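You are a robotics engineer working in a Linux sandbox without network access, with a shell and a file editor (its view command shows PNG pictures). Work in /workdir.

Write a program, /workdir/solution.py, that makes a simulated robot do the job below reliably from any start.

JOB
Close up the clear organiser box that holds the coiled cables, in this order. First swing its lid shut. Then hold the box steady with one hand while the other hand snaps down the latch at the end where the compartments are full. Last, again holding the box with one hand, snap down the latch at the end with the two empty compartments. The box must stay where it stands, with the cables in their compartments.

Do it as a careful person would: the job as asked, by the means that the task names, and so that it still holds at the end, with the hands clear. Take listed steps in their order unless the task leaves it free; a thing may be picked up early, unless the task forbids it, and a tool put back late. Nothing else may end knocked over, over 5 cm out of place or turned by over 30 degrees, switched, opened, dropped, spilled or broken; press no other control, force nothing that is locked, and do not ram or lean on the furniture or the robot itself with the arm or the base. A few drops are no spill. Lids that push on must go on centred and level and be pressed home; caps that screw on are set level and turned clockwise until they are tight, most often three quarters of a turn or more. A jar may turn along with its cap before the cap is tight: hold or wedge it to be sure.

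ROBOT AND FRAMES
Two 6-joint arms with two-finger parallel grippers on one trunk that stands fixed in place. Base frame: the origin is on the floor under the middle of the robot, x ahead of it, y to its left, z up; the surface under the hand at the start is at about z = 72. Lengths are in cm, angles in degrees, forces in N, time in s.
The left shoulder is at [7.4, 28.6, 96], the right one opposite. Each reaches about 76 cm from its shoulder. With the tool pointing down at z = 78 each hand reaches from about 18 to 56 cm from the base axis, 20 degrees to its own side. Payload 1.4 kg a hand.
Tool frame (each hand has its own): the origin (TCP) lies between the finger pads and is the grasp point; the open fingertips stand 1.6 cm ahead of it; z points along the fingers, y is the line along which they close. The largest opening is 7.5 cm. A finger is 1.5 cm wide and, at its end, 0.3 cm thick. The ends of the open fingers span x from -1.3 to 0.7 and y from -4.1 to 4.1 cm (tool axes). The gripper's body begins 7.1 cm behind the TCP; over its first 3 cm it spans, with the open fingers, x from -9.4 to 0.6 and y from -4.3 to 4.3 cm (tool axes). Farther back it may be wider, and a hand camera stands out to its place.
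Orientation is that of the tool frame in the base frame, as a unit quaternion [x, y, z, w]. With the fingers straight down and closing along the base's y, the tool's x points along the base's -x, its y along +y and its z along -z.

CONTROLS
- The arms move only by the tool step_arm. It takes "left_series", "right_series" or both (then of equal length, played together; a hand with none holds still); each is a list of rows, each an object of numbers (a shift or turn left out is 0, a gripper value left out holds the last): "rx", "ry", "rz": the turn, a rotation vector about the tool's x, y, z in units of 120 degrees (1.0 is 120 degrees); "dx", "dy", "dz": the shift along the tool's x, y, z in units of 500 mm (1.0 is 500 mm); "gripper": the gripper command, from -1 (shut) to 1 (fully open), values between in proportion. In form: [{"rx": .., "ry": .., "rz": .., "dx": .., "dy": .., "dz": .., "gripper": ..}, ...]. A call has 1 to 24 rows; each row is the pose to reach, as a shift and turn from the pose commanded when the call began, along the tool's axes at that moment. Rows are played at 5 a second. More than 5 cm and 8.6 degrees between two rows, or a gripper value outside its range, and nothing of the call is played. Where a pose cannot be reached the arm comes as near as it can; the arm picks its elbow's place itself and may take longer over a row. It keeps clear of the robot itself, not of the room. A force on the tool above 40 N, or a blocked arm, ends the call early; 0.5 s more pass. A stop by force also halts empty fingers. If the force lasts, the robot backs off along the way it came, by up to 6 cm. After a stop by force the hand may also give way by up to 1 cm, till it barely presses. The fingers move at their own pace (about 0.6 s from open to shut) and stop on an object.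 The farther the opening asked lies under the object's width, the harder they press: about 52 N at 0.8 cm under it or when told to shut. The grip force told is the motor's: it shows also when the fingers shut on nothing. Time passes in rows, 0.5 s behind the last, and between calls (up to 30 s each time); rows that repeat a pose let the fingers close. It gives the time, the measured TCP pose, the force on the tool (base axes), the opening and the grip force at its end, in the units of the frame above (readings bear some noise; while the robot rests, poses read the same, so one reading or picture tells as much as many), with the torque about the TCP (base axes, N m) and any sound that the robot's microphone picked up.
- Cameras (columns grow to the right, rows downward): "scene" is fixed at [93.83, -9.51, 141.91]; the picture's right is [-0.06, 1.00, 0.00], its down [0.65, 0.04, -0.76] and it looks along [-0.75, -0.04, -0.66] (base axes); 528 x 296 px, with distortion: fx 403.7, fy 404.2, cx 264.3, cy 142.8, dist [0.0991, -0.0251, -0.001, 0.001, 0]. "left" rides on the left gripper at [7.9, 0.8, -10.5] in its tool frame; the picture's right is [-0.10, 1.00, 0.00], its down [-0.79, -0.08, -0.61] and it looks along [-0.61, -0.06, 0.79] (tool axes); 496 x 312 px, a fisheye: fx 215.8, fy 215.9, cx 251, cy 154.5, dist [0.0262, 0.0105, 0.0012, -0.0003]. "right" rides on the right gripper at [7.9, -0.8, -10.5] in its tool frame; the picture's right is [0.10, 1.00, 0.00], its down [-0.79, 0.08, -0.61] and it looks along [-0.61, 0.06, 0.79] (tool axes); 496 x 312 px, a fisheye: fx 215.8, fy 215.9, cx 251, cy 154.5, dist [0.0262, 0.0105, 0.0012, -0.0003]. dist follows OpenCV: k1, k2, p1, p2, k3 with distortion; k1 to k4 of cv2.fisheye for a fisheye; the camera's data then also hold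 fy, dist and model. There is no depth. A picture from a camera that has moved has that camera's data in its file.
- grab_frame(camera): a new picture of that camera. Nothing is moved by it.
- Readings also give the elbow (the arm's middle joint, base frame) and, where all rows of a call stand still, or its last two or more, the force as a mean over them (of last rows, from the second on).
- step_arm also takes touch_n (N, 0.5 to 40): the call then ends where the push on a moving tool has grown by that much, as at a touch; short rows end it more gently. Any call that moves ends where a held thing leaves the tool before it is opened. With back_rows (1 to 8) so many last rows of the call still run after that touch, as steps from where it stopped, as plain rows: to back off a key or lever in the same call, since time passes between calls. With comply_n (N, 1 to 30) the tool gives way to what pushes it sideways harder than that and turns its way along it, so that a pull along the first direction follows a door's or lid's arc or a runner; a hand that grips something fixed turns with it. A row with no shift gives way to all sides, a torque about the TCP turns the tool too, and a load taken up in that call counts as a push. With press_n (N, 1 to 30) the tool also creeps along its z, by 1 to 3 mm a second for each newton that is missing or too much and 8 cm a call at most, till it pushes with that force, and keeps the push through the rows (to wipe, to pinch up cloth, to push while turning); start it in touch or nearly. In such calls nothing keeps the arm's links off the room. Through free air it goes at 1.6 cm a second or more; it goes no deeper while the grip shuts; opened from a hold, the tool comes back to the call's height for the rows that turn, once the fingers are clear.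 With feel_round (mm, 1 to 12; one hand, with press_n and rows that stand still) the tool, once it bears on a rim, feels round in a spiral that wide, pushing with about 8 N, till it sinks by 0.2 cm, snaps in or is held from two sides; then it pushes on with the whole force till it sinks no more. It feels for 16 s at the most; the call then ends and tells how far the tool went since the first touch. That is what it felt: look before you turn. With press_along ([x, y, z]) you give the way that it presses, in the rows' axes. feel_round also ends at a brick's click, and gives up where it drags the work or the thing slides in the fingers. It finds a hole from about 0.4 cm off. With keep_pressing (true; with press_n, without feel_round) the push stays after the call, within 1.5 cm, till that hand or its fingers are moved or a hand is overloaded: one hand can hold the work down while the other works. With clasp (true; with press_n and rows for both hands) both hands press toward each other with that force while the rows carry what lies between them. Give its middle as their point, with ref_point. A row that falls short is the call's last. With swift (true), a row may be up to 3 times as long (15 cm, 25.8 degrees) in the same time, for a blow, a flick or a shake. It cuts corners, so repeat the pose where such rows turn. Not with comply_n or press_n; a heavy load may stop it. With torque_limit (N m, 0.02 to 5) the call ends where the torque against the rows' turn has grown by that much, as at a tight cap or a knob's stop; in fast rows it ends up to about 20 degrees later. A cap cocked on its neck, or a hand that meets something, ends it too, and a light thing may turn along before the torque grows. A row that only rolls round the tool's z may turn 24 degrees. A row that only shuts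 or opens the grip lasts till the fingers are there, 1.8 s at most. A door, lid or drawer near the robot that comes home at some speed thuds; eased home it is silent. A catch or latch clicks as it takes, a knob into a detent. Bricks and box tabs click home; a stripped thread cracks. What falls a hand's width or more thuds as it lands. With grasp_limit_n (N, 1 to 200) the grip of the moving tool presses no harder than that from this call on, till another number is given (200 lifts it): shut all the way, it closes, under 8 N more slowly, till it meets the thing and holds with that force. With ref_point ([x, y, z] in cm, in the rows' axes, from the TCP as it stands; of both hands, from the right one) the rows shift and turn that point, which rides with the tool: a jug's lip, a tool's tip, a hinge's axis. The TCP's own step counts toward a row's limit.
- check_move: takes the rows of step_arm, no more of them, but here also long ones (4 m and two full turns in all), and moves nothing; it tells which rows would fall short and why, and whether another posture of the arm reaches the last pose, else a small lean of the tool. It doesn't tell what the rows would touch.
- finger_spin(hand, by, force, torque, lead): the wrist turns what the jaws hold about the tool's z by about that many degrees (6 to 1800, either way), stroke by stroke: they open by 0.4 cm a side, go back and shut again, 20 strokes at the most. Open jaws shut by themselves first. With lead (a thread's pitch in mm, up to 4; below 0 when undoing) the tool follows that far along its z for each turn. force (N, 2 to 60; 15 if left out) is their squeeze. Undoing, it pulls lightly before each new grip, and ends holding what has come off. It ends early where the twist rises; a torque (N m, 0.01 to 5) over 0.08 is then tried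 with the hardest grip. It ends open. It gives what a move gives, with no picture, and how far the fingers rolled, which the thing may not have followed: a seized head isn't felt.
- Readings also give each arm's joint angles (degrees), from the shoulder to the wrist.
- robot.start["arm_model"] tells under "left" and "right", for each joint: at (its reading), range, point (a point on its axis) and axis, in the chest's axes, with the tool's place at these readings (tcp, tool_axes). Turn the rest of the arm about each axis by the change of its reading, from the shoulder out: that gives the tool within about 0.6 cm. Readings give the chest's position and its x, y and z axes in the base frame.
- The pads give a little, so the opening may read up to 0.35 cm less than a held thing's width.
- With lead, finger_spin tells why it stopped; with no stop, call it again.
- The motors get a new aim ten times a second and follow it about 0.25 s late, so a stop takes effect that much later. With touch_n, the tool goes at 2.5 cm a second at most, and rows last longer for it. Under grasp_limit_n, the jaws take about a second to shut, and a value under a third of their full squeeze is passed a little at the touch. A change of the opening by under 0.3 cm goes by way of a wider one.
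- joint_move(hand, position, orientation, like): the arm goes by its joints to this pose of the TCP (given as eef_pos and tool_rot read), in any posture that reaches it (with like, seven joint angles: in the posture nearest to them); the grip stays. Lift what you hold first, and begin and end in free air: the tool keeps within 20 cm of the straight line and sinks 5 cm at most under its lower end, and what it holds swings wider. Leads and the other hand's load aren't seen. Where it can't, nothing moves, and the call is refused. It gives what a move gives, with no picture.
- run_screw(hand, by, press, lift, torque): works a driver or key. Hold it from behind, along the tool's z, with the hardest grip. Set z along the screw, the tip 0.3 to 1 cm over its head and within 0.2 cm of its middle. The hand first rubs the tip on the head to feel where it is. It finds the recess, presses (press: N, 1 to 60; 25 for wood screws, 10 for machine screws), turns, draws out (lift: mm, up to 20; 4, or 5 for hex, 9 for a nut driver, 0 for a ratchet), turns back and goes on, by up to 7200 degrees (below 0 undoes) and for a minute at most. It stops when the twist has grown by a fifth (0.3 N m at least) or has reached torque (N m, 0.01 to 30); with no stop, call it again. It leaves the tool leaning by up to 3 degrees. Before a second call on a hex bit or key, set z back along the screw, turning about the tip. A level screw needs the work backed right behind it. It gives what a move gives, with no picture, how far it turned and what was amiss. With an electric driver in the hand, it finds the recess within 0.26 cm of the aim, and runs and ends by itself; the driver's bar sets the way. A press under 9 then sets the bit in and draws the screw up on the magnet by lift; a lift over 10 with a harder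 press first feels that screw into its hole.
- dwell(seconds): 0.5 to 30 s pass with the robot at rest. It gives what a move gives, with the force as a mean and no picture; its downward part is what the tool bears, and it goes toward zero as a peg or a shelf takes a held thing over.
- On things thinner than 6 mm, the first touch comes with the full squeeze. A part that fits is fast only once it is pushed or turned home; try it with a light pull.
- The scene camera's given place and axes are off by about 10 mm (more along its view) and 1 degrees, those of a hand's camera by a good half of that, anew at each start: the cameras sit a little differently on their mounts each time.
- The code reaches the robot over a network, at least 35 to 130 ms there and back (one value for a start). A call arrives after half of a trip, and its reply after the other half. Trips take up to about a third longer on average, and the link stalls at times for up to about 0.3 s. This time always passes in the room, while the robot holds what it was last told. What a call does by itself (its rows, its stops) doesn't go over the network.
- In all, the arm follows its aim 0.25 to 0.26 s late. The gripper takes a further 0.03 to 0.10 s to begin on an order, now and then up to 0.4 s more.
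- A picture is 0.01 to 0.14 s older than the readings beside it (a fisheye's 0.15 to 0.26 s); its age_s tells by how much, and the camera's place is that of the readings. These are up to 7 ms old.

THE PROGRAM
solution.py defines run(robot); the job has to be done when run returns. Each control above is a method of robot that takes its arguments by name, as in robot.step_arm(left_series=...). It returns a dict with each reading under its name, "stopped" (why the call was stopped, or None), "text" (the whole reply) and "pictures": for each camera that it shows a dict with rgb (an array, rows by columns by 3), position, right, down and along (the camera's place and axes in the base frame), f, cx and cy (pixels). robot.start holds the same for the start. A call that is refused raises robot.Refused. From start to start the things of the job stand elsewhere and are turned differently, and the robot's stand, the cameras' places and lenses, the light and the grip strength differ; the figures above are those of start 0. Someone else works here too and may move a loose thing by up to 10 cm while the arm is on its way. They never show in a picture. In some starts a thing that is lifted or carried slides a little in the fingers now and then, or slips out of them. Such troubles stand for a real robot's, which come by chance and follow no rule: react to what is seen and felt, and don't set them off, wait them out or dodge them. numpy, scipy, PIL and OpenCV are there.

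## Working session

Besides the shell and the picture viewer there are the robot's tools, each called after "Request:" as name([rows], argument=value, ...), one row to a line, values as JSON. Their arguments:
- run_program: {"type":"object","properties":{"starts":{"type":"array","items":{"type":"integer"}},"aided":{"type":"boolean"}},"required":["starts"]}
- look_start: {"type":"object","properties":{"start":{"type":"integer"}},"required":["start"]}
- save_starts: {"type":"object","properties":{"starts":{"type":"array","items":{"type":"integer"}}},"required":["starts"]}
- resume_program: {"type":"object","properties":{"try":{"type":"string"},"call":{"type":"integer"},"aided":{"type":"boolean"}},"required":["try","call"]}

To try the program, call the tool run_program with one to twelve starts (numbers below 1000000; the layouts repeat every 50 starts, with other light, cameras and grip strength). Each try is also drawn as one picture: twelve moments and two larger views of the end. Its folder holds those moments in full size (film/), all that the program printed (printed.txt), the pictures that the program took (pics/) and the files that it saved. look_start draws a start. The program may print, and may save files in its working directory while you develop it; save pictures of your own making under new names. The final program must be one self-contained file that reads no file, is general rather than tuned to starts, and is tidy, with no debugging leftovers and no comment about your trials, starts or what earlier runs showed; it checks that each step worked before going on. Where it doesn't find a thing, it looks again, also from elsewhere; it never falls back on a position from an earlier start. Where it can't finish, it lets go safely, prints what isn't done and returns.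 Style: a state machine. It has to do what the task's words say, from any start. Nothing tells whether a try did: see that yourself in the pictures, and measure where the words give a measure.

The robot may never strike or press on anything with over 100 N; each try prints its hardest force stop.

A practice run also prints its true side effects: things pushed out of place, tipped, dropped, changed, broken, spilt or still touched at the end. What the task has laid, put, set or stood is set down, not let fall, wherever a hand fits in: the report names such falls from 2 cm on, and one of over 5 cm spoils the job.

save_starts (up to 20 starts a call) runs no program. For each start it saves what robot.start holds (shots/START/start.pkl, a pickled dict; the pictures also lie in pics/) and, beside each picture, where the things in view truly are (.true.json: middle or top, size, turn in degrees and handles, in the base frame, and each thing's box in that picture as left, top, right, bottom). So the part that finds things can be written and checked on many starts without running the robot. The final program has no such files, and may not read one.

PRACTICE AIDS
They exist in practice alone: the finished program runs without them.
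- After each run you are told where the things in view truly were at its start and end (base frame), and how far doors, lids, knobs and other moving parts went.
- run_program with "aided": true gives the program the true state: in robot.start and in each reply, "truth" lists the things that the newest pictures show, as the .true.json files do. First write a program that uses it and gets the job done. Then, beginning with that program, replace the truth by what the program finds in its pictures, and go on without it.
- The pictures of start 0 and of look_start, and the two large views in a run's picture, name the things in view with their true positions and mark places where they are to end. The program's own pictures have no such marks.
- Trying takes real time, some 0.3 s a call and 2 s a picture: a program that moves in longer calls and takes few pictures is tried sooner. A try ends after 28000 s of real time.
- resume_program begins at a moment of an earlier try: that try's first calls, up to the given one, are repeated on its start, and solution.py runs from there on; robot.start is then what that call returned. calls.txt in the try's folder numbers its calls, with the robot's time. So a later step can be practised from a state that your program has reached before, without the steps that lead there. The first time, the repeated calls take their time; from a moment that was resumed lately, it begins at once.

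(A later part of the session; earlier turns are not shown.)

```bash
cd /workdir && cat src/f_job.py
```

```text
# ----------------------------------------------------------------------------- the job

class Job:
    """The state machine. Each state does one step, checks it and gives the next state."""

    def __init__(self, robot):
        self.robot = robot
        self.arms = left, right = Arm(robot, "left"), Arm(robot, "right")
        left.partner, right.partner = right, left
        self.box, self.lid, self.fullness, self.ends = None, None, 0.0, None
        self.flaps = {1: FLAP_OPEN, -1: FLAP_OPEN}
        self.snapper = self.holder = self.hold = self.holding = self.awaited_clicks = None
        self.seen_close, self.plug, self.verdicts = False, None, []
        self.setbacks = self.tucks = self.strokes = self.pushes = 0

    def run(self):
        state = self.prepare
        while state and self.setbacks < MAX_SETBACKS:
            state = self.attempt(state)
        for _ in range(4):
            if self.attempt(self.stand_back) is None:
                break
        self.report()

    def attempt(self, state):
        try:
            return state()
        except (Setback, self.robot.Refused) as trouble:
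            print(f"Setback: {trouble}")
            self.setbacks += 1
            return self.prepare

    def report(self):
        steps = ["shut the lid", "snap the full end's latch", "snap the empty end's latch"]
        done = 0 if self.lid != SHUT else 1 if self.ends is None else 3 - len(self.ends)
        print("Not done: " + ", ".join(steps[done:]) if steps[done:] else "The box is closed up.")

    def stand_back(self):
        """The pushing hand is the first to ease off, the holding hand the first to leave."""
        order = sorted(self.arms, key=lambda arm: arm is self.holder)
        for arm in order:
            if arm.way_out:
                arm.ease(arm.joints)
        for arm in order[::-1]:
            arm.withdraw()

    def begin_step(self):
        self.pushes = 0
        for arm in self.arms:
            arm.tried, arm.clicks = [], 0

    def clicks(self):
        return sum(arm.clicks for arm in self.arms)

    def at_latch(self, place):
        return level_with(place, self.ends[0] * LATCH_PIVOT[1])

    def look_closely(self, arm, rotation, spot, lid):
        """Brings one hand over the box and takes over the box's place from what it sees.

        Gives the sighting, or None where the survey was so far off that a new plan is needed.
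        """
        arm.partner.park(REST)
        sighting = arm.come_near(self.box, rotation, spot, lid, self.flaps)
        shift = (arm.box - self.box)[:3, 3] * [1, 1, 0]
        if self.seen_close and np.linalg.norm(shift) > 3.5:
            raise Setback("two close looks show the box in different places")
        plan_holds = self.seen_close or np.linalg.norm(shift) < 2.0
        self.box, self.seen_close = frame(position=shift) @ self.box, True
        if plan_holds:
            return sighting
        arm.tried.pop()
        self.stand_back()
        return None

    def prepare(self):
        for arm in self.arms:
            if arm.eye is None:
                arm.calibrate()
            arm.skew = np.eye(3)
        return self.survey

    def survey(self):
        """Finds the box and the state of its lid. Each setback brings other views."""
        self.stand_back()
        for arm in self.arms:
            arm.park(LOOKOUTS[self.setbacks % len(LOOKOUTS)])
        views = [arm.view() for arm in self.arms]
        views.append(View(self.robot.grab_frame(camera="scene")["pictures"]["scene"]))
        sightings, lid = search_bench(views)
        qualities = np.array([sighting.quality for sighting in sightings]).clip(0)
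        if qualities.max() < 1.4 * GOOD_FIT:
            raise Setback("the box is not in sight")
        places = [[*sighting.pose[:2, 3], heading(sighting.pose)] for sighting in sightings]
        x, y, turned = np.average(places, 0, qualities ** 4 * [1, 1, 4])
        self.box, self.seen_close = frame(about("z", turned), [x, y, BENCH_Z]), False
        self.fullness += sum(sighting.fullness() for sighting in sightings)
        if self.ends is None:
            self.lid = lid
        if self.lid == FLAT:
            raise Setback("the lid lies flat on the bench, where no finger gets behind it")
        if self.lid == UPRIGHT:
            return self.shut_lid
        return self.check_latch if self.verdicts else self.aim_at_flap

    def shut_lid(self):
        """Draws a fingertip over the lid's top edge from behind; the next survey checks it."""
        if self.strokes == MAX_STROKES:
            return None
        edge = apply(lid_frame(UPRIGHT), LID_EDGE)
        arm, rotation, spot = plan_hook(self.arms, self.box, edge)
        sighting = self.look_closely(arm, rotation, spot + HOOK_LOOKOUT, UPRIGHT)
        if sighting is None:
            return self.shut_lid
        if sighting.shows_lid(UPRIGHT) < LID_SEEN / 2:
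            self.lid, self.strokes = SHUT, self.strokes + 1
            self.stand_back()
            return self.aim_at_flap
        self.plug = sighting.stray_plug()
        if self.plug is not None and self.tucks < MAX_TUCKS:
            self.stand_back()
            return self.tuck_plug
        self.strokes += 1
        spot = spot + apply(lid_frame(sighting.lid), LID_EDGE) - edge
        arm.way_out = [HOOK_LOOKOUT[2] * UP]
        arm.place(spot + HOOK_STROKE[0], 2.0, 1.0)
        for offset in HOOK_STROKE[1:] - 0.7 * (self.strokes - 1) * UP:
            arm.glide(apply(arm.box, spot + offset), 0.6)
        self.begin_step()
        return self.survey

    def tuck_plug(self):
        """Sweeps a plug off the rim into its compartment, where the lid will not pinch it."""
        self.tucks += 1
        arm, rotation = plan_tuck(self.arms, self.box, self.plug)
        lookout = plan_lookout(arm, self.box, rotation, level_with(FRONT_LOOKOUT, self.plug))
        self.look_closely(arm, rotation, lookout, UPRIGHT)
        arm.way_out = [6.0 * UP]
        arm.place(level_with(ON_BENCH, self.plug) + 5.0 * UP, tolerance=0.5)
        arm.feel_for(level_with(ON_BENCH, self.plug))
        for spot in level_with(TUCK_STROKE, self.plug):
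            arm.place(spot - 0.1 * (self.tucks - 1) * UP, 0.4)
        self.begin_step()
        return self.survey

    def aim_at_flap(self):
        """Poises one fingertip over the next latch while nothing hides the box from its camera."""
        if self.pushes == MAX_PUSHES:
            return None
        ends = self.ends or ([1, -1] if self.fullness > 0 else [-1, 1])
        snapper, snapping, self.holding, self.hold = plan_latch(self.arms, self.box, ends[0])
        self.snapper, self.holder = snapper, snapper.partner
        lookout = level_with(FRONT_LOOKOUT, ends[0] * LATCH_PIVOT[1])
        lookout = plan_lookout(snapper, self.box, snapping, lookout)
        sighting = self.look_closely(snapper, snapping, lookout, SHUT)
        if sighting is None:
            return self.aim_at_flap
        if self.ends is None and sighting.shows_lid(UPRIGHT) > LID_SEEN:
            self.lid = UPRIGHT
            self.stand_back()
            return self.shut_lid
        self.ends = ends
        snapper.way_out = [5.0 * UP]
        snapper.feel_for(self.at_latch(ON_LID))
        snapper.place(self.at_latch(ABOVE_FLAP) + 0.5 * UP, tolerance=0.3)
        felt = snapper.box[2, 3]
        snapper.locate(SHUT, self.flaps, NEXT_LOOK)
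        snapper.box[2, 3] = felt
        aside = leading_point(self.box[:3, :3].T @ snapping)[0] + DRIFT * snapper.sign
        snapper.box = snapper.box @ frame(position=[0.0, -aside, 0.0])
        snapper.way_out = [-2.0 * self.box[:3, 0], 7.0 * UP]
        snapper.place(self.at_latch(ABOVE_FLAP))
        return self.hold_box

    def hold_box(self):
        """Sets the other hand's fingertips on the lid and presses the box to the bench."""
        holder = self.holder
        holder.come_near(self.box, self.holding, self.hold + APPROACH * UP, SHUT, self.flaps)
        if np.linalg.norm((holder.box - self.box)[:2, 3]) > 3.5:
            raise Setback("the two hands see the box in different places")
        holder.way_out = [APPROACH * UP]
        holder.place(self.hold + 1.5 * UP, tolerance=0.3)
        force = holder.hold_force(holder.joints, holder.box)
        holder.ease(holder.loaded(holder.tip, -0.6 * force * UP))
        if holder.spot()[2] < LID_TOP - 1.0:
            raise Setback("the holding hand has missed the lid")
        self.hold = holder.spot()
        holder.ease(holder.loaded(holder.tip, -force * UP))
        if holder.exerted()[2] > -0.6 * force:
            raise Setback("the holding hand does not bear on the lid")
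        return self.fold_flap

    def fold_flap(self):
        """Strokes the flap down before the box's wall, farther out if the lid is in the way."""
        snapper = self.snapper
        self.flaps.pop(self.ends[0], None)
        self.awaited_clicks = max(2, self.clicks() + 1)
        for _ in range(4):
            if snapper.reach(self.at_latch(BEFORE_FLAP), 0.6, 0.3) < 0.8:
                return self.snap_flap
            snapper.box = snapper.box @ frame(position=[-0.4, 0.0, 0.0])
            snapper.place(self.at_latch(ABOVE_FLAP), tolerance=0.3)
        raise Setback("the fingertip does not get past the flap")

    def snap_flap(self):
        """Pushes the flap ever harder while the holder braces. It clicks at a notch, then home."""
        snapper, holder = self.snapper, self.holder
        spot = aim = self.at_latch(ON_FLAP)
        down, unbraced = holder.hold_force(holder.joints, self.box), holder.aim
        self.pushes, self.verdicts = self.pushes + 1, [False]
        heard = self.clicks()
        most = SNAP_FORCE if heard >= self.awaited_clicks else PUSH_FORCE
        for force in (0.5, 0.5, *range(1, most + 1)):
            if self.clicks() > max(heard, 1) or snapper.spot()[0] > PUSH_LIMIT:
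                break
            brace = min(BRACE * down, 0.7 * force) * self.box[:3, 0]
            snapper.ease(snapper.loaded(apply(snapper.box, aim), force * push_way(self.box)),
                         holder.loaded(apply(holder.box, self.hold), -down * UP - brace))
            aim = aim + (spot - snapper.spot()) * [0.0, 0.6, 0.6]
        self.verdicts = [self.clicks() >= self.awaited_clicks]
        snapper.ease(snapper.joints, unbraced)
        self.stand_back()
        return self.check_latch

    def check_latch(self):
        """Looks along the latch's wall, until a look agrees with the sound or with another look."""
        sighting = self.look_closely(*plan_check(self.arms, self.box, self.ends[0]), SHUT)
        if sighting is None:
            return self.check_latch
        self.stand_back()
        flush = sighting.bulge(self.ends[0]) < FLUSH_BULGE
        if flush not in self.verdicts:
            self.verdicts.append(flush)
            return self.check_latch
        self.verdicts = []
        if not flush:
            raise Setback("the latch has not snapped")
        self.flaps[self.ends.pop(0)] = 0.0
        self.begin_step()
        return self.aim_at_flap if self.ends else None


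def run(robot):
    Job(robot).run()
```

```bash
cd /workdir && ls runs/041_start319 runs/041_start319/film runs/041_start319/pics; cat runs/041_start319/printed.txt | head -30; cat runs/041_start319/log.txt | sed -n 1,80p
```

```text
runs/041_start319:
calls.txt
film
film.png
log.txt
pics
printed.txt
snap_000_left_prepare.pkl
snap_001_left_prepare.pkl
snap_002_right_prepare.pkl
snap_003_right_prepare.pkl
snap_004_left_survey.pkl
snap_005_right_survey.pkl
snap_006_scene_survey.pkl
snap_007_right_shut_lid.pkl
snap_008_left_survey.pkl
snap_009_right_survey.pkl
snap_010_scene_survey.pkl
snap_011_left_aim_at_flap.pkl
snap_012_left_aim_at_flap.pkl
snap_013_right_hold_box.pkl
snap_014_left_check_latch.pkl
snap_015_right_check_latch.pkl
snap_016_left_aim_at_flap.pkl
snap_017_left_aim_at_flap.pkl
snap_018_right_hold_box.pkl
snap_019_right_check_latch.pkl
snap_020_right_check_latch.pkl
snap_021_left_survey.pkl
snap_022_right_survey.pkl
snap_023_scene_survey.pkl
snap_024_left_aim_at_flap.pkl
snap_025_left_aim_at_flap.pkl
snap_026_left_aim_at_flap.pkl
snap_027_right_hold_box.pkl
snap_028_right_check_latch.pkl
snap_029_right_check_latch.pkl
solution.py

runs/041_start319/film:
00_0s.png
01_17s.png
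02_52s.png
03_72s.png
04_91s.png
05_115s.png
06_137s.png
07_181s.png
08_214s.png
09_253s.png
10_302s.png
11_354s.png

runs/041_start319/pics:
000_left.json
000_left.png
000_right.json
000_right.png
000_scene.json
000_scene.png
003_left.json
003_left.png
007_left.json
007_left.png
012_right.json
012_right.png
015_right.json
015_right.png
021_left.json
021_left.png
023_right.json
023_right.png
024_scene.json
024_scene.png
029_right.json
029_right.png
043_left.json
043_left.png
045_right.json
045_right.png
046_scene.json
046_scene.png
051_left.json
051_left.png
069_left.json
069_left.png
078_right.json
078_right.png
108_left.json
108_left.png
114_right.json
114_right.png
120_left.json
120_left.png
134_left.json
134_left.png
142_right.json
142_right.png
173_right.json
173_right.png
179_right.json
179_right.png
184_left.json
184_left.png
187_right.json
187_right.png
188_scene.json
188_scene.png
193_left.json
193_left.png
198_left.json
198_left.png
213_left.json
213_left.png
221_right.json
221_right.png
245_right.json
245_right.png
250_right.json
250_right.png
Setback: the latch has not snapped
The box is closed up.
== prepare 16.8 [86.2, None, None] d[0. 0.] 0 p
   survey [69.9 -7.3] -18 q0.41 u0.09 fl0.25 f0.17 | [75.1 -2.9] -22 q0.17 u-0.02 fl0.06 f0.02 | [69. -3.] -15 q0.45 u0.56 fl0.05 f0.27 |
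== survey 20.7 [86.2, None, None] d[0. 0.] 0 p [69.18 -3.65] -15.1 true [67.53 -3.86] -15.0 lid 86.0 full 0.46
   see 7 right q 0.34 lid 84 u0.49 chg [-1.13  0.55  0.85] vs true [0.41 1.19 0.85] skew [ 6.5  0.7 -0.7] tilt 65 e83
   PLUG None [-5.59 -0.91  1.4 ] 161.0
      step_arm 48.9 None ['heard: click, click']
== shut_lid 52.2 [3.4, None, -0.0] d[0.8  0.12] 3 p0,0,0
     press right [3.4, None, -0.0] d[0.8  0.12] 3 p0,0,0 [ 1.7  -8.12 14.19] [-0.35 -0.11  0.  ]
   survey [71.3 -8.1] -16 q0.31 u0.09 fl0.19 f0.11 | [76.2 -3.2] -21 q0.28 u-0.08 fl0.07 f0.05 | [69.9 -3.1] -10 q0.36 u0.04 fl0.04 f0.18 |
== survey 60.5 [3.4, None, -0.0] d[0.8  0.12] 3 p0,0,0 [70.49 -3.7 ] -11.2 true [68.33 -3.95] -12.0 lid 0.0 full 0.81
   see 11 left q 0.43 lid 0 u0.01 chg [-1.62 -0.75  2.13] vs true [ 0.45 -0.07  2.13] skew [-0.3 -1.6 -3.8] tilt 55 e69
   steps 2.2/-1.05 1.8/-0.22 1.4/0.43 1.0/-0.10 0.6/0.03 0.2/0.10 -0.2/0.30 -0.6/0.69 -1.0/1.07 1.1/0.04 [3.4, 88.0, -0.0] d[0.8  0.12] 3 p0,0,0
   FELT [0.   0.   0.07] at [-4.85  5.64  3.82] [-1.48  0.37 -0.57] e72 [3.4, 87.9, -0.0] d[0.8  0.12] 3 p0,0,-1
   see 12 left q 0.34 lid 0 u0.01 chg [-0.09  0.1   0.1 ] vs true [0.35 0.02 2.29] skew [-0.5 -2.5 -2.6] tilt 55 e87
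== aim_at_flap 100.3 [3.4, 87.9, -0.0] d[0.8  0.12] 3 p0,0,-1
   see 13 right q 0.37 lid -0 u0.08 chg [-0.71  0.64  2.22] vs true [-0.27  0.55  2.22] skew [ 4.5  0.6 -2.9] tilt 50 e64
     press right [3.3, 87.9, -0.0] d[0.8  0.12] 3 p0,0,-1 [-3.64  2.59  3.67] [ 0.62  0.61 -2.72]
     press right [3.3, 87.9, -0.0] d[0.8  0.12] 3 p0,0,-1 [-3.55  2.53  3.5 ] [-0.44 -0.28 -4.46]
== hold_box 111.4 [3.3, 87.9, -0.0] d[0.8  0.12] 3 p0,0,-1 [-3.64  2.59  3.67] [-3.55  2.53  3.5 ] [-0.44 -0.28 -4.46]
      step_arm 113.6 None ['heard: click']
== fold_flap 117.6 [3.3, 8.2, -0.0] d[0.92 0.05] 3 p0,-2,-2 [-7.25  5.52  2.07]
     press left [3.3, 8.3, -0.0] d[0.92 0.05] 3 p-1,-3,-3 [-7.23  5.57  2.08] [ 2.4  -0.9  -1.68] hold [-3.32  2.27  3.47] [-1.68 -0.55 -4.03]
     press left [3.3, 8.3, -0.0] d[0.92 0.05] 3 p0,-3,-3 [-7.22  5.58  2.06] [ 3.05 -1.29 -2.12] hold [-3.32  2.27  3.47] [-1.68 -0.54 -4.03]
     press left [3.3, 8.2, -0.0] d[ 1.04 -0.02] 2 p-1,-4,-4 [-7.1   5.52  2.01] [ 4.01 -1.47 -2.78] hold [-3.31  2.18  3.46] [-1.85 -0.27 -4.2 ]
     press left [3.3, 8.2, -0.0] d[ 1.17 -0.09] 2 p-1,-6,-5 [-6.85  5.59  2.03] [ 4.63 -1.46 -3.35] hold [-3.28  2.16  3.44] [-2.61 -0.28 -4.14]
     press left [3.3, 8.2, -0.0] d[ 1.29 -0.17] 1 p-2,-7,-6 [-6.71  5.65  1.98] [ 6.25 -1.85 -4.34] hold [-3.26  2.14  3.47] [-3.2  -0.18 -4.37]
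     press left [3.3, 8.2, -0.0] d[ 1.44 -0.34] 0 p-2,-9,-8 [-6.47  5.61  2.02] [ 7.61 -2.05 -5.42] hold [-3.21  2.12  3.42] [-4.16 -0.34 -3.95]
     press left [3.3, 8.2, -0.0] d[ 1.44 -0.34] 0 p-2,-9,-8 [-6.51  5.35  2.17] [ 0.09  0.28 -0.12] hold [-3.08  2.01  3.51] [-1.54 -0.3  -4.28]
     press left [3.3, 8.2, -0.0] d[ 1.44 -0.34] 0 p-2,-10,-9 [-6.51  5.34  2.17] [-0.06  0.03  0.06]
      step_arm 127.7 None ['heard: click']
     press right [3.4, 0.0, -0.0] d[ 1.53 -0.31] 0 p-2,-10,-10 [-2.87  1.94  3.85] [ 0.25  0.49 -0.69]
== snap_flap 134.4 [3.4, 0.0, -0.0] d[ 1.53 -0.31] 0 p-2,-10,-10
   see 14 left q 0.34 lid -0 u0.01 chg [ 0.51 -0.37  1.62] vs true [0.25 0.05 1.62] skew [-0.8 -2.9 -5.2] tilt 60 e60
   BULGE 0.00 cam [-9.73 11.9  12.66] [3.4, 0.0, -0.0] d[ 1.53 -0.31] 0 p-2,-10,-10
== check_latch 146.2 [3.4, 0.0, -0.0] d[ 1.53 -0.31] 0 p-2,-10,-10 {-1: 88.0} 2
   see 15 right q 0.36 lid -0 u0.09 chg [-0.86  0.89  2.08] vs true [-0.66  0.88  2.08] skew [ 6.5  0.7 -4.7] tilt 50 e64
   BULGE 0.25 cam [ -6.4  -10.57  14.93] [3.4, 0.0, -0.0] d[ 1.53 -0.31] 0 p-2,-10,-10
== check_latch 157.8 [3.4, 0.0, -0.0] d[ 1.53 -0.31] 0 p-2,-10,-10 {-1: 88.0, 1: 0.0} 0
   see 16 left q 0.37 lid 0 u0.01 chg [ 0.75 -0.64  1.66] vs true [0.13 0.3  1.66] skew [-1.1 -1.  -6.1] tilt 40 e60
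   steps 2.2/0.29 1.8/0.37 1.4/0.43 1.0/0.15 0.6/-0.17 0.2/0.19 -0.2/0.55 -0.6/0.94 1.3/0.26 [3.4, 0.0, -0.0] d[ 1.53 -0.31] 0 p-2,-10,-10
   FELT [0.   0.   0.34] at [-4.77 -5.59  4.09] [-0.12  0.08 -0.14] e40 [3.4, 0.0, -0.0] d[ 1.53 -0.31] 1 p-2,-11,-13
   see 17 left q 0.41 lid -0 u0.05 chg [-0.73 -0.55 -0.07] vs true [-0.57 -0.3   1.93] skew [-2.1 -1.2 -6.3] tilt 40 e64
== aim_at_flap 188.7 [3.4, 0.0, -0.0] d[ 1.53 -0.31] 1 p-2,-11,-13
   see 18 right q 0.34 lid -0 u0.11 chg [-0.72  0.77  2.42] vs true [-0.63  1.03  2.42] skew [ 0.1 -3.1 -5.2] tilt 45 e53
     press right [3.4, 0.0, -0.0] d[ 1.53 -0.31] 1 p-2,-11,-13 [-1.47 -6.36  2.94] [-0.13  0.08 -1.41]
     press right [3.3, 0.0, -0.0] d[ 1.63 -0.28] 1 p-2,-11,-14 [-1.55 -6.51  2.71] [-0.21 -0.02 -4.99]
== hold_box 201.2 [3.3, 0.0, -0.0] d[ 1.63 -0.28] 1 p-2,-11,-14 [-1.47 -6.36  2.94] [-1.55 -6.51  2.71] [-0.21 -0.02 -4.99]
== fold_flap 203.4 [3.3, 0.0, -0.0] d[ 1.63 -0.28] 1 p-3,-12,-14 [-7.55 -5.53  1.64]
     press left [3.3, 0.0, -0.0] d[ 1.63 -0.28] 1 p-3,-12,-14 [-6.97 -5.65  2.3 ] [-0.06  0.13 -0.24] hold [-1.63 -6.44  2.73] [-0.45 -0.06 -4.97]
     press left [3.3, 0.0, -0.0] d[ 1.63 -0.28] 1 p-3,-12,-14 [-6.98 -5.57  2.04] [ 0.2  -0.13 -0.3 ] hold [-1.63 -6.44  2.72] [-0.47 -0.07 -4.96]
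     press left [3.3, 0.0, -0.0] d[ 1.63 -0.28] 1 p-3,-12,-14 [-7.04 -5.45  1.39] [ 0.71 -0.16 -0.56] hold [-1.67 -6.41  2.72] [-0.89 -0.19 -4.88]
     press left [3.4, 0.0, -0.0] d[ 1.53 -0.31] 1 p-3,-12,-14 [-6.76 -5.27  1.5 ] [ 0.87 -0.07 -0.58] hold [-1.77 -6.36  2.7 ] [-1.29 -0.08 -4.95]
     press left [3.4, 0.0, -0.0] d[ 1.53 -0.31] 1 p-3,-12,-14 [-6.74 -5.21  1.45] [ 2.47 -0.64 -1.75] hold [-1.77 -6.33  2.67] [-2.37 -0.41 -4.53]
     press left [3.4, 0.0, -0.0] d[ 1.53 -0.31] 1 p-3,-12,-14 [-6.69 -5.05  1.13] [ 3.44 -0.99 -1.88] hold [-1.86 -6.36  2.63] [-2.43  0.03 -5.27]
     press left [3.4, 0.0, -0.0] d[ 1.53 -0.31] 1 p-3,-12,-14 [-6.68 -5.    0.92] [ 3.32 -0.68 -1.53] hold [-1.91 -6.36  2.58] [-2.88 -0.17 -5.07]
     press left [3.4, 0.0, -0.0] d[ 1.53 -0.31] 1 p-3,-12,-14 [-6.64 -4.99  0.91] [ 4.33 -0.94 -1.99] hold [-1.9  -6.36  2.61] [-2.8  -0.1  -5.14]
     press left [3.4, 0.0, -0.0] d[ 1.53 -0.31] 1 p-3,-12,-14 [-6.6  -4.96  0.93] [ 4.94 -1.05 -2.2 ] hold [-1.91 -6.35  2.61] [-2.82 -0.13 -5.09]
     press left [3.4, 0.0, -0.0] d[ 1.53 -0.31] 1 p-3,-12,-14 [-6.55 -4.96  0.87] [ 4.94 -0.84 -1.53] hold [-1.92 -6.35  2.61] [-2.84 -0.15 -5.08]
     press left [3.4, 0.0, -0.0] d[ 1.63 -0.28] 1 p-3,-12,-14 [-6.53 -4.96  0.87] [ 6.05 -1.12 -2.16] hold [-1.92 -6.35  2.61] [-2.84 -0.15 -5.09]
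     press left [3.4, 0.0, -0.0] d[ 1.63 -0.28] 1 p-3,-12,-14 [-6.52 -4.95  0.86] [ 6.16 -0.89 -2.03] hold [-1.92 -6.35  2.6 ] [-2.91 -0.19 -4.96]
     press left [3.4, 0.0, -0.0] d[ 1.63 -0.28] 1 p-3,-12,-14 [-6.7  -5.15  0.8 ] [0.36 0.09 0.06] hold [-1.64 -6.57  2.76] [-0.05  0.14 -5.42]
     press left [3.4, 0.0, -0.0] d[ 1.63 -0.28] 1 p-3,-12,-14 [-6.73 -5.25  0.85] [ 0.23 -0.05  0.04]
     press right [3.4, 0.0, -0.0] d[ 1.63 -0.28] 1 p-3,-12,-14 [-1.52 -6.43  3.1 ] [ 0.52  0.37 -0.79]
== snap_flap 226.1 [3.4, 0.0, -0.0] d[ 1.63 -0.28] 1 p-3,-12,-14
   see 19 right q 0.37 lid 0 u0.03 chg [-0.16 -0.05  2.18] vs true [-0.12  0.21  2.18] skew [ 2.9 -3.1 -6.3] tilt 50 e62
   BULGE 0.30 cam [-8.53  0.25 16.01] [3.4, -0.0, -0.0] d[ 1.63 -0.28] 1 p-3,-12,-14
== check_latch 237.4 [3.4, -0.0, -0.0] d[ 1.63 -0.28] 1 p-3,-12,-14 {1: 0.0} 0
   see 20 right q 0.38 lid 0 u0.05 chg [-0.94  0.72  1.7 ] vs true [-1.09  0.88  1.7 ] skew [ 6.2 -3.  -5.7] tilt 40 e73
   BULGE 0.87 cam [-6.5  -9.02 20.47] [3.4, -0.0, -0.0] d[ 1.63 -0.28] 1 p-3,-12,-14
!! the latch has not snapped
== check_latch 248.8 [3.4, -0.0, -0.0] d[ 1.63 -0.28] 1 p-3,-12,-14 {1: 0.0} 0
== prepare 248.8 [3.4, -0.0, -0.0] d[ 1.63 -0.28] 1 p-3,-12,-14
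   survey [75.1 -8.6] -2 q0.27 u0.02 fl0.18 f-0.01 | [74.7 -3.7] -16 q0.34 u0.00 fl0.23 f0.08 | [70.2 -3.4] -14 q0.36 u0.04 fl0.03 f0.18 |
== survey 253.3 [3.4, -0.0, -0.0] d[ 1.63 -0.28] 1 p-3,-12,-14 [71.28 -3.8 ] -13.9 true [69.03 -4.56] -14.0 lid 0.0 full 1.06
   see 24 left q 0.38 lid 0 u0.06 chg [-1.82 -1.6   1.42] vs true [ 0.18 -0.33  1.42] skew [ 1.4 -1.  -2. ] tilt 45 e61
== aim_at_flap 272.7 [3.4, -0.0, -0.0] d[ 1.63 -0.28] 1 p-3,-12,-14
   see 25 left q 0.37 lid -0 u0.03 chg [0.36 0.64 1.93] vs true [0.53 0.31 1.93] skew [-2.  -2.2 -2.7] tilt 55 e49
   steps 2.2/0.33 1.8/-0.07 1.4/0.19 1.0/-0.11 0.6/0.01 0.2/0.26 -0.2/0.68 -0.6/1.07 1.5/0.50 [3.4, -0.0, -0.0] d[ 1.63 -0.28] 1 p-3,-12,-14
   FELT [0.   0.   0.47] at [-4.69 -5.59  4.22] [-1.47  0.55  0.12] e55 [3.4, -0.0, -0.0] d[ 1.63 -0.28] 1 p-3,-12,-14
   see 26 left q 0.36 lid 0 u0.02 chg [-0.31 -0.43 -0.  ] vs true [ 0.23 -0.11  2.4 ] skew [-2.  -1.8 -2.8] tilt 55 e74
```

```bash
cd /workdir && cat src/a_base.py src/e_plan.py
```

```text
"""Closes the clear organiser box: first its lid, then the latch at the full end, then the other.

The box is found by fitting a model of its edges to the pictures. Each hand finds it anew from
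close by, so that the errors of its own readings drop out. Forces are set and judged by how far
the soft joints give. The steps of the job are the states of Job, at the end of this file.
"""
from itertools import product

import cv2
import numpy as np
from scipy.ndimage import maximum_filter, median_filter, minimum_filter
from scipy.spatial.distance import cdist
from scipy.spatial.transform import Rotation
from scipy.special import softmax
from scipy.stats import theilslopes

SIDES = {"left": 1.0, "right": -1.0}
UP = np.array([0.0, 0.0, 1.0])
BENCH_Z = 72.0
RANDOM = np.random.default_rng(0)

# The box in its own frame (cm): origin on the bench under its middle, x from the latches
# to the hinge, y to the left, z up.
HALF, FOOT, CORNER, DIVIDER = (6.5, 10.15), (6.4, 10.1), 0.7, 3.4
FLOOR, RIM, LID_TOP = 0.05, 2.75, 3.25
HINGE = np.array([6.6, 0.0, 2.7])
LID_EDGE = np.array([-HALF[0], 0.0, 3.0])
SHUT, UPRIGHT, FLAT = LID_STATES = 0.0, 86.0, 188.0
LATCH_PIVOT = np.array([-6.6, 5.55, 3.07])
FLAP_LENGTH, FLAP_WIDTH, WINDOW = 1.95, 1.9, (0.5, -0.85, -1.4)
FLAP_OPEN, FLUSH_BULGE = 88.0, 0.53

# The hand in its tool frame (cm): the shut fingertips, and balls (x, y, z, radius) round it.
TIP = np.array([0.1, 0.0, 1.6])
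HAND_BALLS = np.array([
    [-1.5, 0, -2.5, 2.0], [-3.3, 0, -5.2, 3.4], [-1.5, 3, -8.5, 2.5], [-1.5, -3, -8.5, 2.5],
    [-7, 3, -8.5, 2.5], [-7, -3, -8.5, 2.5], [-4.4, 0, -12.5, 3.8], [-4.4, 0, -17, 4.0],
    [8.3, 0, -11, 2.2], [3, 0, -13, 1.5]])
BALL_RADII = np.r_[HAND_BALLS[:, 3], 6.0, np.full(7, 5.5)]
TIP_CORNERS = np.array([[x, y, z] for x, z in ((0.55, 1.6), (-0.95, 1.05)) for y in (-0.27, 0.27)])
FINGER_EDGES = np.array([[0, 0.28, -1], [0, -0.28, -1], [-1, 0.1, -1], [-1, -0.1, -1]])

# The joints: spring rate (N m per radian) and the lag that friction leaves (radians).
STIFFNESS = np.array([80.0, 80.0, 80.0, 10.0, 10.0, 10.0])
FRICTION_LAG = np.radians([0.25, 0.65, 0.55, 0.45, 0.35, 0.3])

# The elbow's least bend (degrees) in a plan, and where the readings of pose become unreliable.
LEAST_BEND, STRETCHED = 48.0, 34.0

# The fingertip's ways (cm): from the lid's top edge, and as x and z before the box's front wall.
HOOK_LOOKOUT = np.array([-3.0, 0.0, 8.0])
HOOK_STROKE = np.array([[3.5, 0.0, 4.0], [3.3, 0.0, 1.0], [1.2, 0.0, -1.8], [-4.0, 0.0, -2.5]])
FRONT_LOOKOUT, ON_LID, ON_BENCH = (-8.4, 8.5), (-5.1, 3.75), (-10.5, 0.5)
ABOVE_FLAP, BEFORE_FLAP, ON_FLAP = (-8.3, 5.3), (-7.6, 1.5), (-7.3, 1.5)
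TUCK_STROKE = [(x, 3.35) for x in (-9.5, -8.4, -7.3, -6.4, -5.6)]
APPROACH, CHECK_HEIGHT, CHECK_PLANE = 9.0, 9.0, -8.0

# Places to rest at and to survey the bench from: the left fingertip, its bearing and its tilt.
REST = ((36, 40, 98), 0, 20)
LOOKOUTS = [((33, 24, 100), -35, 30), ((28, 34, 100), -50, 25), ((38, 18, 103), -10, 20)]

# How widely a fit of the box searches: (lean, turn) in degrees and (across, up) in cm.
SURVEY_SPREAD, FINE_SPREAD = (2.0, 2.0, 0.8, 0.8), (1.0, 1.0, 0.5, 0.5)
FIRST_LOOK = [(3.0, 3.0, 2.0, 2.0), (4.0, 4.0, 3.0, 3.0),
              (4.0, 4.0, 2.0, 2.0), (2.5, 7.0, 6.0, 1.5)]
NEXT_LOOK = [(1.0, 1.0, 0.5, 0.2), (2.0, 2.0, 1.0, 0.2)]
GOOD_FIT, LID_SEEN, PLUG_SEEN = 0.22, 0.24, 0.55

# Holding: the force (N), how far off its command may lie (cm), the share that braces the push.
HOLD_FORCE, MAX_GIVE, BRACE = 12.0, 7.8, 0.55
# Leaning farther along their closing line (a tangent), the fingers bear on their smooth backs.
PADS_BEAR = 0.8
# Snapping: an ample and the largest force (N), its dip (degrees), where the box gives way (cm).
SNAP_FORCE, PUSH_FORCE, PUSH_DIP, PUSH_LIMIT = 6, 10, 25.0, -6.5
# Under load a fingertip drifts this far (cm) toward its own arm's side.
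DRIFT = 0.2

MAX_SETBACKS, MAX_TUCKS, MAX_STROKES, MAX_PUSHES = 10, 3, 5, 4


class Setback(Exception):
    """A step did not go as planned; the job looks again and repeats it."""


# ---------------------------------------------------------------------------- geometry

def turn(vector):
    """Rotation matrices for rotation vectors in radians, of any leading shape."""
    vector = np.asarray(vector, float)
    matrices = Rotation.from_rotvec(vector.reshape(-1, 3)).as_matrix()
    return matrices.reshape(vector.shape + (3,))


def about(axis, degrees):
    return turn(np.radians(degrees)[..., None] * np.eye(3)["xyz".index(axis)])


def rotation_vector(matrix):
    vectors = Rotation.from_matrix(matrix.reshape(-1, 3, 3)).as_rotvec()
    return vectors.reshape(matrix.shape[:-1])


def frame(rotation=np.eye(3), position=np.zeros(3)):
    shape = np.broadcast_shapes(np.shape(rotation)[:-2], np.shape(position)[:-1])
    result = np.zeros(shape + (4, 4))
    result[..., :3, :3], result[..., :3, 3], result[..., 3, 3] = rotation, position, 1.0
    return result


def pivot(rotation, centre):
    """The pose that turns about a point."""
    return frame(rotation, centre - rotation @ centre)


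def apply(pose, points):
    """Carries points (n, 3) or one point through poses (..., 4, 4)."""
    points = np.asarray(points, float)
    if points.ndim == 1:
        return pose[..., :3, :3] @ points + pose[..., :3, 3]
    return points @ np.swapaxes(pose[..., :3, :3], -1, -2) + pose[..., None, :3, 3]


def heading(pose):
    return np.degrees(np.arctan2(pose[..., 1, 0], pose[..., 0, 0]))


def level_with(places, y):
    """Spots of the box at this y, for places given as x and z."""
    return np.insert(places, 1, y, axis=-1)


def grid(*axes):
    return [values.ravel() for values in np.meshgrid(*map(np.asarray, axes), indexing="ij")]


def tool_rotation(bearing, tilt, roll):
    """Fingers down, then leant outward along the bearing, then rolled about themselves."""
    return about("z", bearing) @ about("y", 180.0 - np.asarray(tilt)) @ about("z", roll)


# ---------------------------------------------------------------------------- postures

def view_cost(arm, box, rotations, tips):
    """Grows with the share of the box that the hand's camera misses, and with a shallow view."""
    cameras = np.linalg.inv(box) @ frame(rotations, tips - rotations @ TIP) @ arm.mount
    outline = np.transpose(grid([-1, 0, 1], [-1, -0.5, 0, 0.5, 1], [1])) * [*HALF, RIM]
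    hidden = 1 - arm.eye.sample(arm.eye.free, apply(np.linalg.inv(cameras), outline)).mean(-1)
    steepness = cameras[:, 2, 3] / np.linalg.norm(cameras[:, :3, 3], axis=1)
    return 12 * hidden ** 2 + 3 * np.maximum(0, 0.85 - steepness)


def comfortable(arm, joints):
    """Whether joint angles keep off their limits and leave the elbow well bent."""
    slack = np.degrees(np.minimum(joints - arm.limits[0], arm.limits[1] - joints)).min(-1)
    return (slack > 7) & (np.degrees(joints[..., 2]) > LEAST_BEND)


def postures(arm, box, spots, bearings, tilts, rolls):
    """Tool rotations with which the fingertip reaches all these spots of the box.

    The hand works at the first spot and looks from the last. Gives the rotations, their tilts,
    the joint angles at each spot, and costs for a strained arm, a poor view or a
    rotation that has been tried before.
    """
    tips = apply(box, spots)
    bearing, tilt, roll = grid(bearings, tilts, rolls)
    rotation = tool_rotation(bearing, tilt, roll)
    joints, reached = arm.solve(rotation, tips[:, None], arm.seed(tips[0]))
    lowest = (arm.balls(joints[0])[..., 2] - BALL_RADII)[:, 2:].min(-1)
    floor = min(tips[0, 2], BENCH_Z + LID_TOP) + 1.0
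    usable = (reached & comfortable(arm, joints)).all(0) & (lowest > floor)
    elbow, wrist = np.degrees(joints[..., 2]), np.degrees(joints[0, :, 4])
    cost = (np.maximum(0, np.abs(elbow - 103).max(0) - 43) / 10 + np.abs(wrist - 90) / 60
            + view_cost(arm, box, rotation, tips[-1]))
    for tried in arm.tried:
        cost += np.exp(-((rotation - tried) ** 2).sum((1, 2)) / 0.2)
    return rotation[usable], tilt[usable], joints[:, usable], cost[usable]


def plan_lookout(arm, box, rotation, spot):
    """A place near the spot, and no lower, from which the hand sees the box well."""
    shifts = np.transpose(grid([0.0, -3.0, 3.0, 6.0], [0.0, -3.0, 3.0, -6.0, 6.0], [0.0, 3.0]))
    tips = apply(box, spot + shifts)
    joints, reached = arm.solve(rotation, tips, arm.seed(tips[0]))
    cost = view_cost(arm, box, rotation, tips) + np.linalg.norm(shifts, axis=1) / 12
    return spot + shifts[np.where(reached & comfortable(arm, joints), cost, np.inf).argmin()]


def plan_hook(arms, box, edge):
    """Chooses the hand, its rotation and the part of the lid's top edge to pull on."""
    options = []
    for arm in arms:
        for across in (0.0, 8.2 * arm.sign):
            spot = edge + [0, across, 0]
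            bearings = arm.bearing(apply(box, spot)) + np.array([-15, 0, 15])
            rotations, tilts, joints, cost = postures(
                arm, box, spot + [*HOOK_STROKE[[2, 0, 3]], HOOK_LOOKOUT], bearings,
                np.arange(15, 71, 5), arm.sign * np.arange(0, 91, 15))
            from_hinge = (arm.balls(joints[0]) - apply(box, HINGE)) @ box[:3, :3]
            room = (np.hypot(from_hinge[..., 0], from_hinge[..., 2]) - BALL_RADII)[:, 2:].min(-1)
            cost += np.abs(tilts - 30) / 20 + 0.25 * abs(across) + np.maximum(0, 15 - room) / 2
            options += [(c, arm, rotation, spot) for c, rotation in zip(cost, rotations)]
    if not options:
        raise Setback("the top of the lid is out of reach")
    return min(options, key=lambda option: option[0])[1:]


def push_way(box):
    """The push on a flap, per newton toward the box's wall."""
    return box[:3, 0] - np.tan(np.radians(PUSH_DIP)) * UP


def leading_point(in_box):
    """The part of the fingertip that meets a flap first: its shift to the side and its height."""
    corners = (TIP_CORNERS - TIP) @ np.swapaxes(in_box, -1, -2)
    point = (softmax(corners[..., :1] / 0.15, axis=-2) * corners).sum(-2)
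    return point[..., 1], point[..., 2] - corners[..., 2].min(-1)


def pushing_postures(arm, box, y):
    """The best ways to face the front wall with the fingertip's flat: rotations, balls, costs."""
    rotations, tilts, (touch, _, _, hover), cost = postures(
        arm, box, level_with([ON_FLAP, ON_LID, FRONT_LOOKOUT, ABOVE_FLAP], y),
        heading(box) + np.arange(-50, 51, 10), np.arange(20, 61, 5),
        np.outer([1, -1], np.arange(45, 121, 15)).ravel())
    in_box = box[:3, :3].T @ rotations
    edges = FINGER_EDGES @ np.swapaxes(in_box, 1, 2)
    tip_leads = (edges[..., 0].max(-1) < 0.0) & (edges[..., 2].min(-1) > 0.35)
    tip_leads &= leading_point(in_box)[1] < 0.55
    flatness = np.abs(in_box[:, 0, 1]) / np.linalg.norm(in_box[:, :2, 1], axis=1)
    cost = cost + np.abs(tilts - 30) / 20 + 5 * (1 - flatness)
    best = [i for i in np.argsort(cost) if tip_leads[i]][:150]
    pushing = touch + arm.deflection(touch, 5 * push_way(box))
    return rotations[best], arm.balls(np.stack([hover, pushing], 1)[best]), cost[best]


def plan_tuck(arms, box, y):
    """Chooses the hand and its rotation for sweeping in over the front rim."""
    options = [(cost, arm, rotation) for arm in arms
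               for rotation, _, cost in zip(*pushing_postures(arm, box, y))]
    if not options:
        raise Setback("the plug on the rim is out of reach")
    return min(options, key=lambda option: option[0])[1:]


def holding_postures(arm, box, end):
    """Ways to press on the lid: cost, spot, rotation and the joint angles on the way there.

    A hold that is out of line with the push lets the box turn, so it counts for less.
    """
    rotation, tip = arm.on_own_side(*REST)
    resting, _ = arm.solve(rotation, tip, arm.seed(tip))
    for x, y in zip(*grid([-3.0, -0.5, 2.0, 4.0], [LATCH_PIVOT[1], 3.0, 0.0])):
        hold = np.array([x, y * end, LID_TOP])
        bearings = arm.bearing(apply(box, hold)) - arm.sign * np.arange(-15, 46, 15)
        rotations, _, joints, costs = postures(
            arm, box, [hold, hold + APPROACH * UP], bearings, np.arange(5, 61, 5),
            arm.sign * np.array([0, 30, 50, 70, 100]))
        for rotation, touch, above, cost in zip(rotations, *joints, costs):
            force = arm.hold_force(touch, box)
            grip = force / np.hypot(1, (LATCH_PIVOT[1] - y) / 6)
            if abs(rotation[2, 1] / rotation[2, 2]) > PADS_BEAR:
                grip /= 2
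            pressing = touch + arm.deflection(touch, -force * (UP + BRACE * box[:3, 0]))
            way = np.array([0.8 * above + 0.2 * resting, above, touch, pressing])
            yield cost / 2 + 3 * (9 / grip) ** 2, hold, rotation, way


def plan_latch(arms, box, end):
    """Shares out snapping and holding between the hands so that they keep apart."""
    least, plan = np.inf, None
    for snapper, holder in (arms, arms[::-1]):
        rotations, balls, costs = pushing_postures(snapper, box, end * LATCH_PIVOT[1])
        for strain, hold, rotation, way in holding_postures(holder, box, end):
            if strain + costs.min(initial=np.inf) >= least:
                continue
            apart = cdist(balls.reshape(-1, 3), holder.balls(way).reshape(-1, 3))
            apart = (apart - np.tile(BALL_RADII, len(way))).min(-1).reshape(balls.shape[:-1])
            gap = (apart - BALL_RADII).min((1, 2))
            total = np.where(gap > 1.0, costs + strain + np.maximum(0, 4 - gap) / 2, np.inf)
            if total.min() < least:
                least, plan = total.min(), (snapper, rotations[total.argmin()], rotation, hold)
    if plan is None:
        raise Setback("the two hands do not fit at the latch")
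    return plan


def plan_check(arms, box, end):
    """Chooses a hand, a rotation and a spot from which its camera looks down the latch's wall."""
    latch, options = LATCH_PIVOT * [1, end, 1], []
    spots = np.transpose(grid([-6.0, -3.0, 0.0, 3.0], [2.0 * end, 6.0 * end], [CHECK_HEIGHT]))
    for arm, spot in product(arms, spots):
        rotations, _, _, cost = postures(
            arm, box, [spot], heading(box) + np.arange(-60, 61, 15), np.arange(10, 61, 10),
            np.outer([1, -1], np.arange(45, 136, 15)).ravel())
        if not len(cost):
            continue
        cameras = frame(rotations, apply(box, spot) - rotations @ TIP) @ arm.mount
        off_wall = np.abs(apply(np.linalg.inv(box), cameras[:, :3, 3])[:, 0] - CHECK_PLANE)
        round_flap = latch + np.transpose(grid([-3.0, 0.0, 2.0], [-3.0, 0.0, 3.0], [0.0]))
        in_view = arm.eye.sample(arm.eye.free, apply(np.linalg.inv(cameras) @ box, round_flap))
        cost = cost + off_wall / 2 + 10 * (1 - in_view.mean(-1))
        options += [(c, arm, rotation, spot) for c, rotation in zip(cost, rotations)]
    if not options:
        raise Setback("the hand cannot get above the latch to look at it")
    return min(options, key=lambda option: option[0])[1:]
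```

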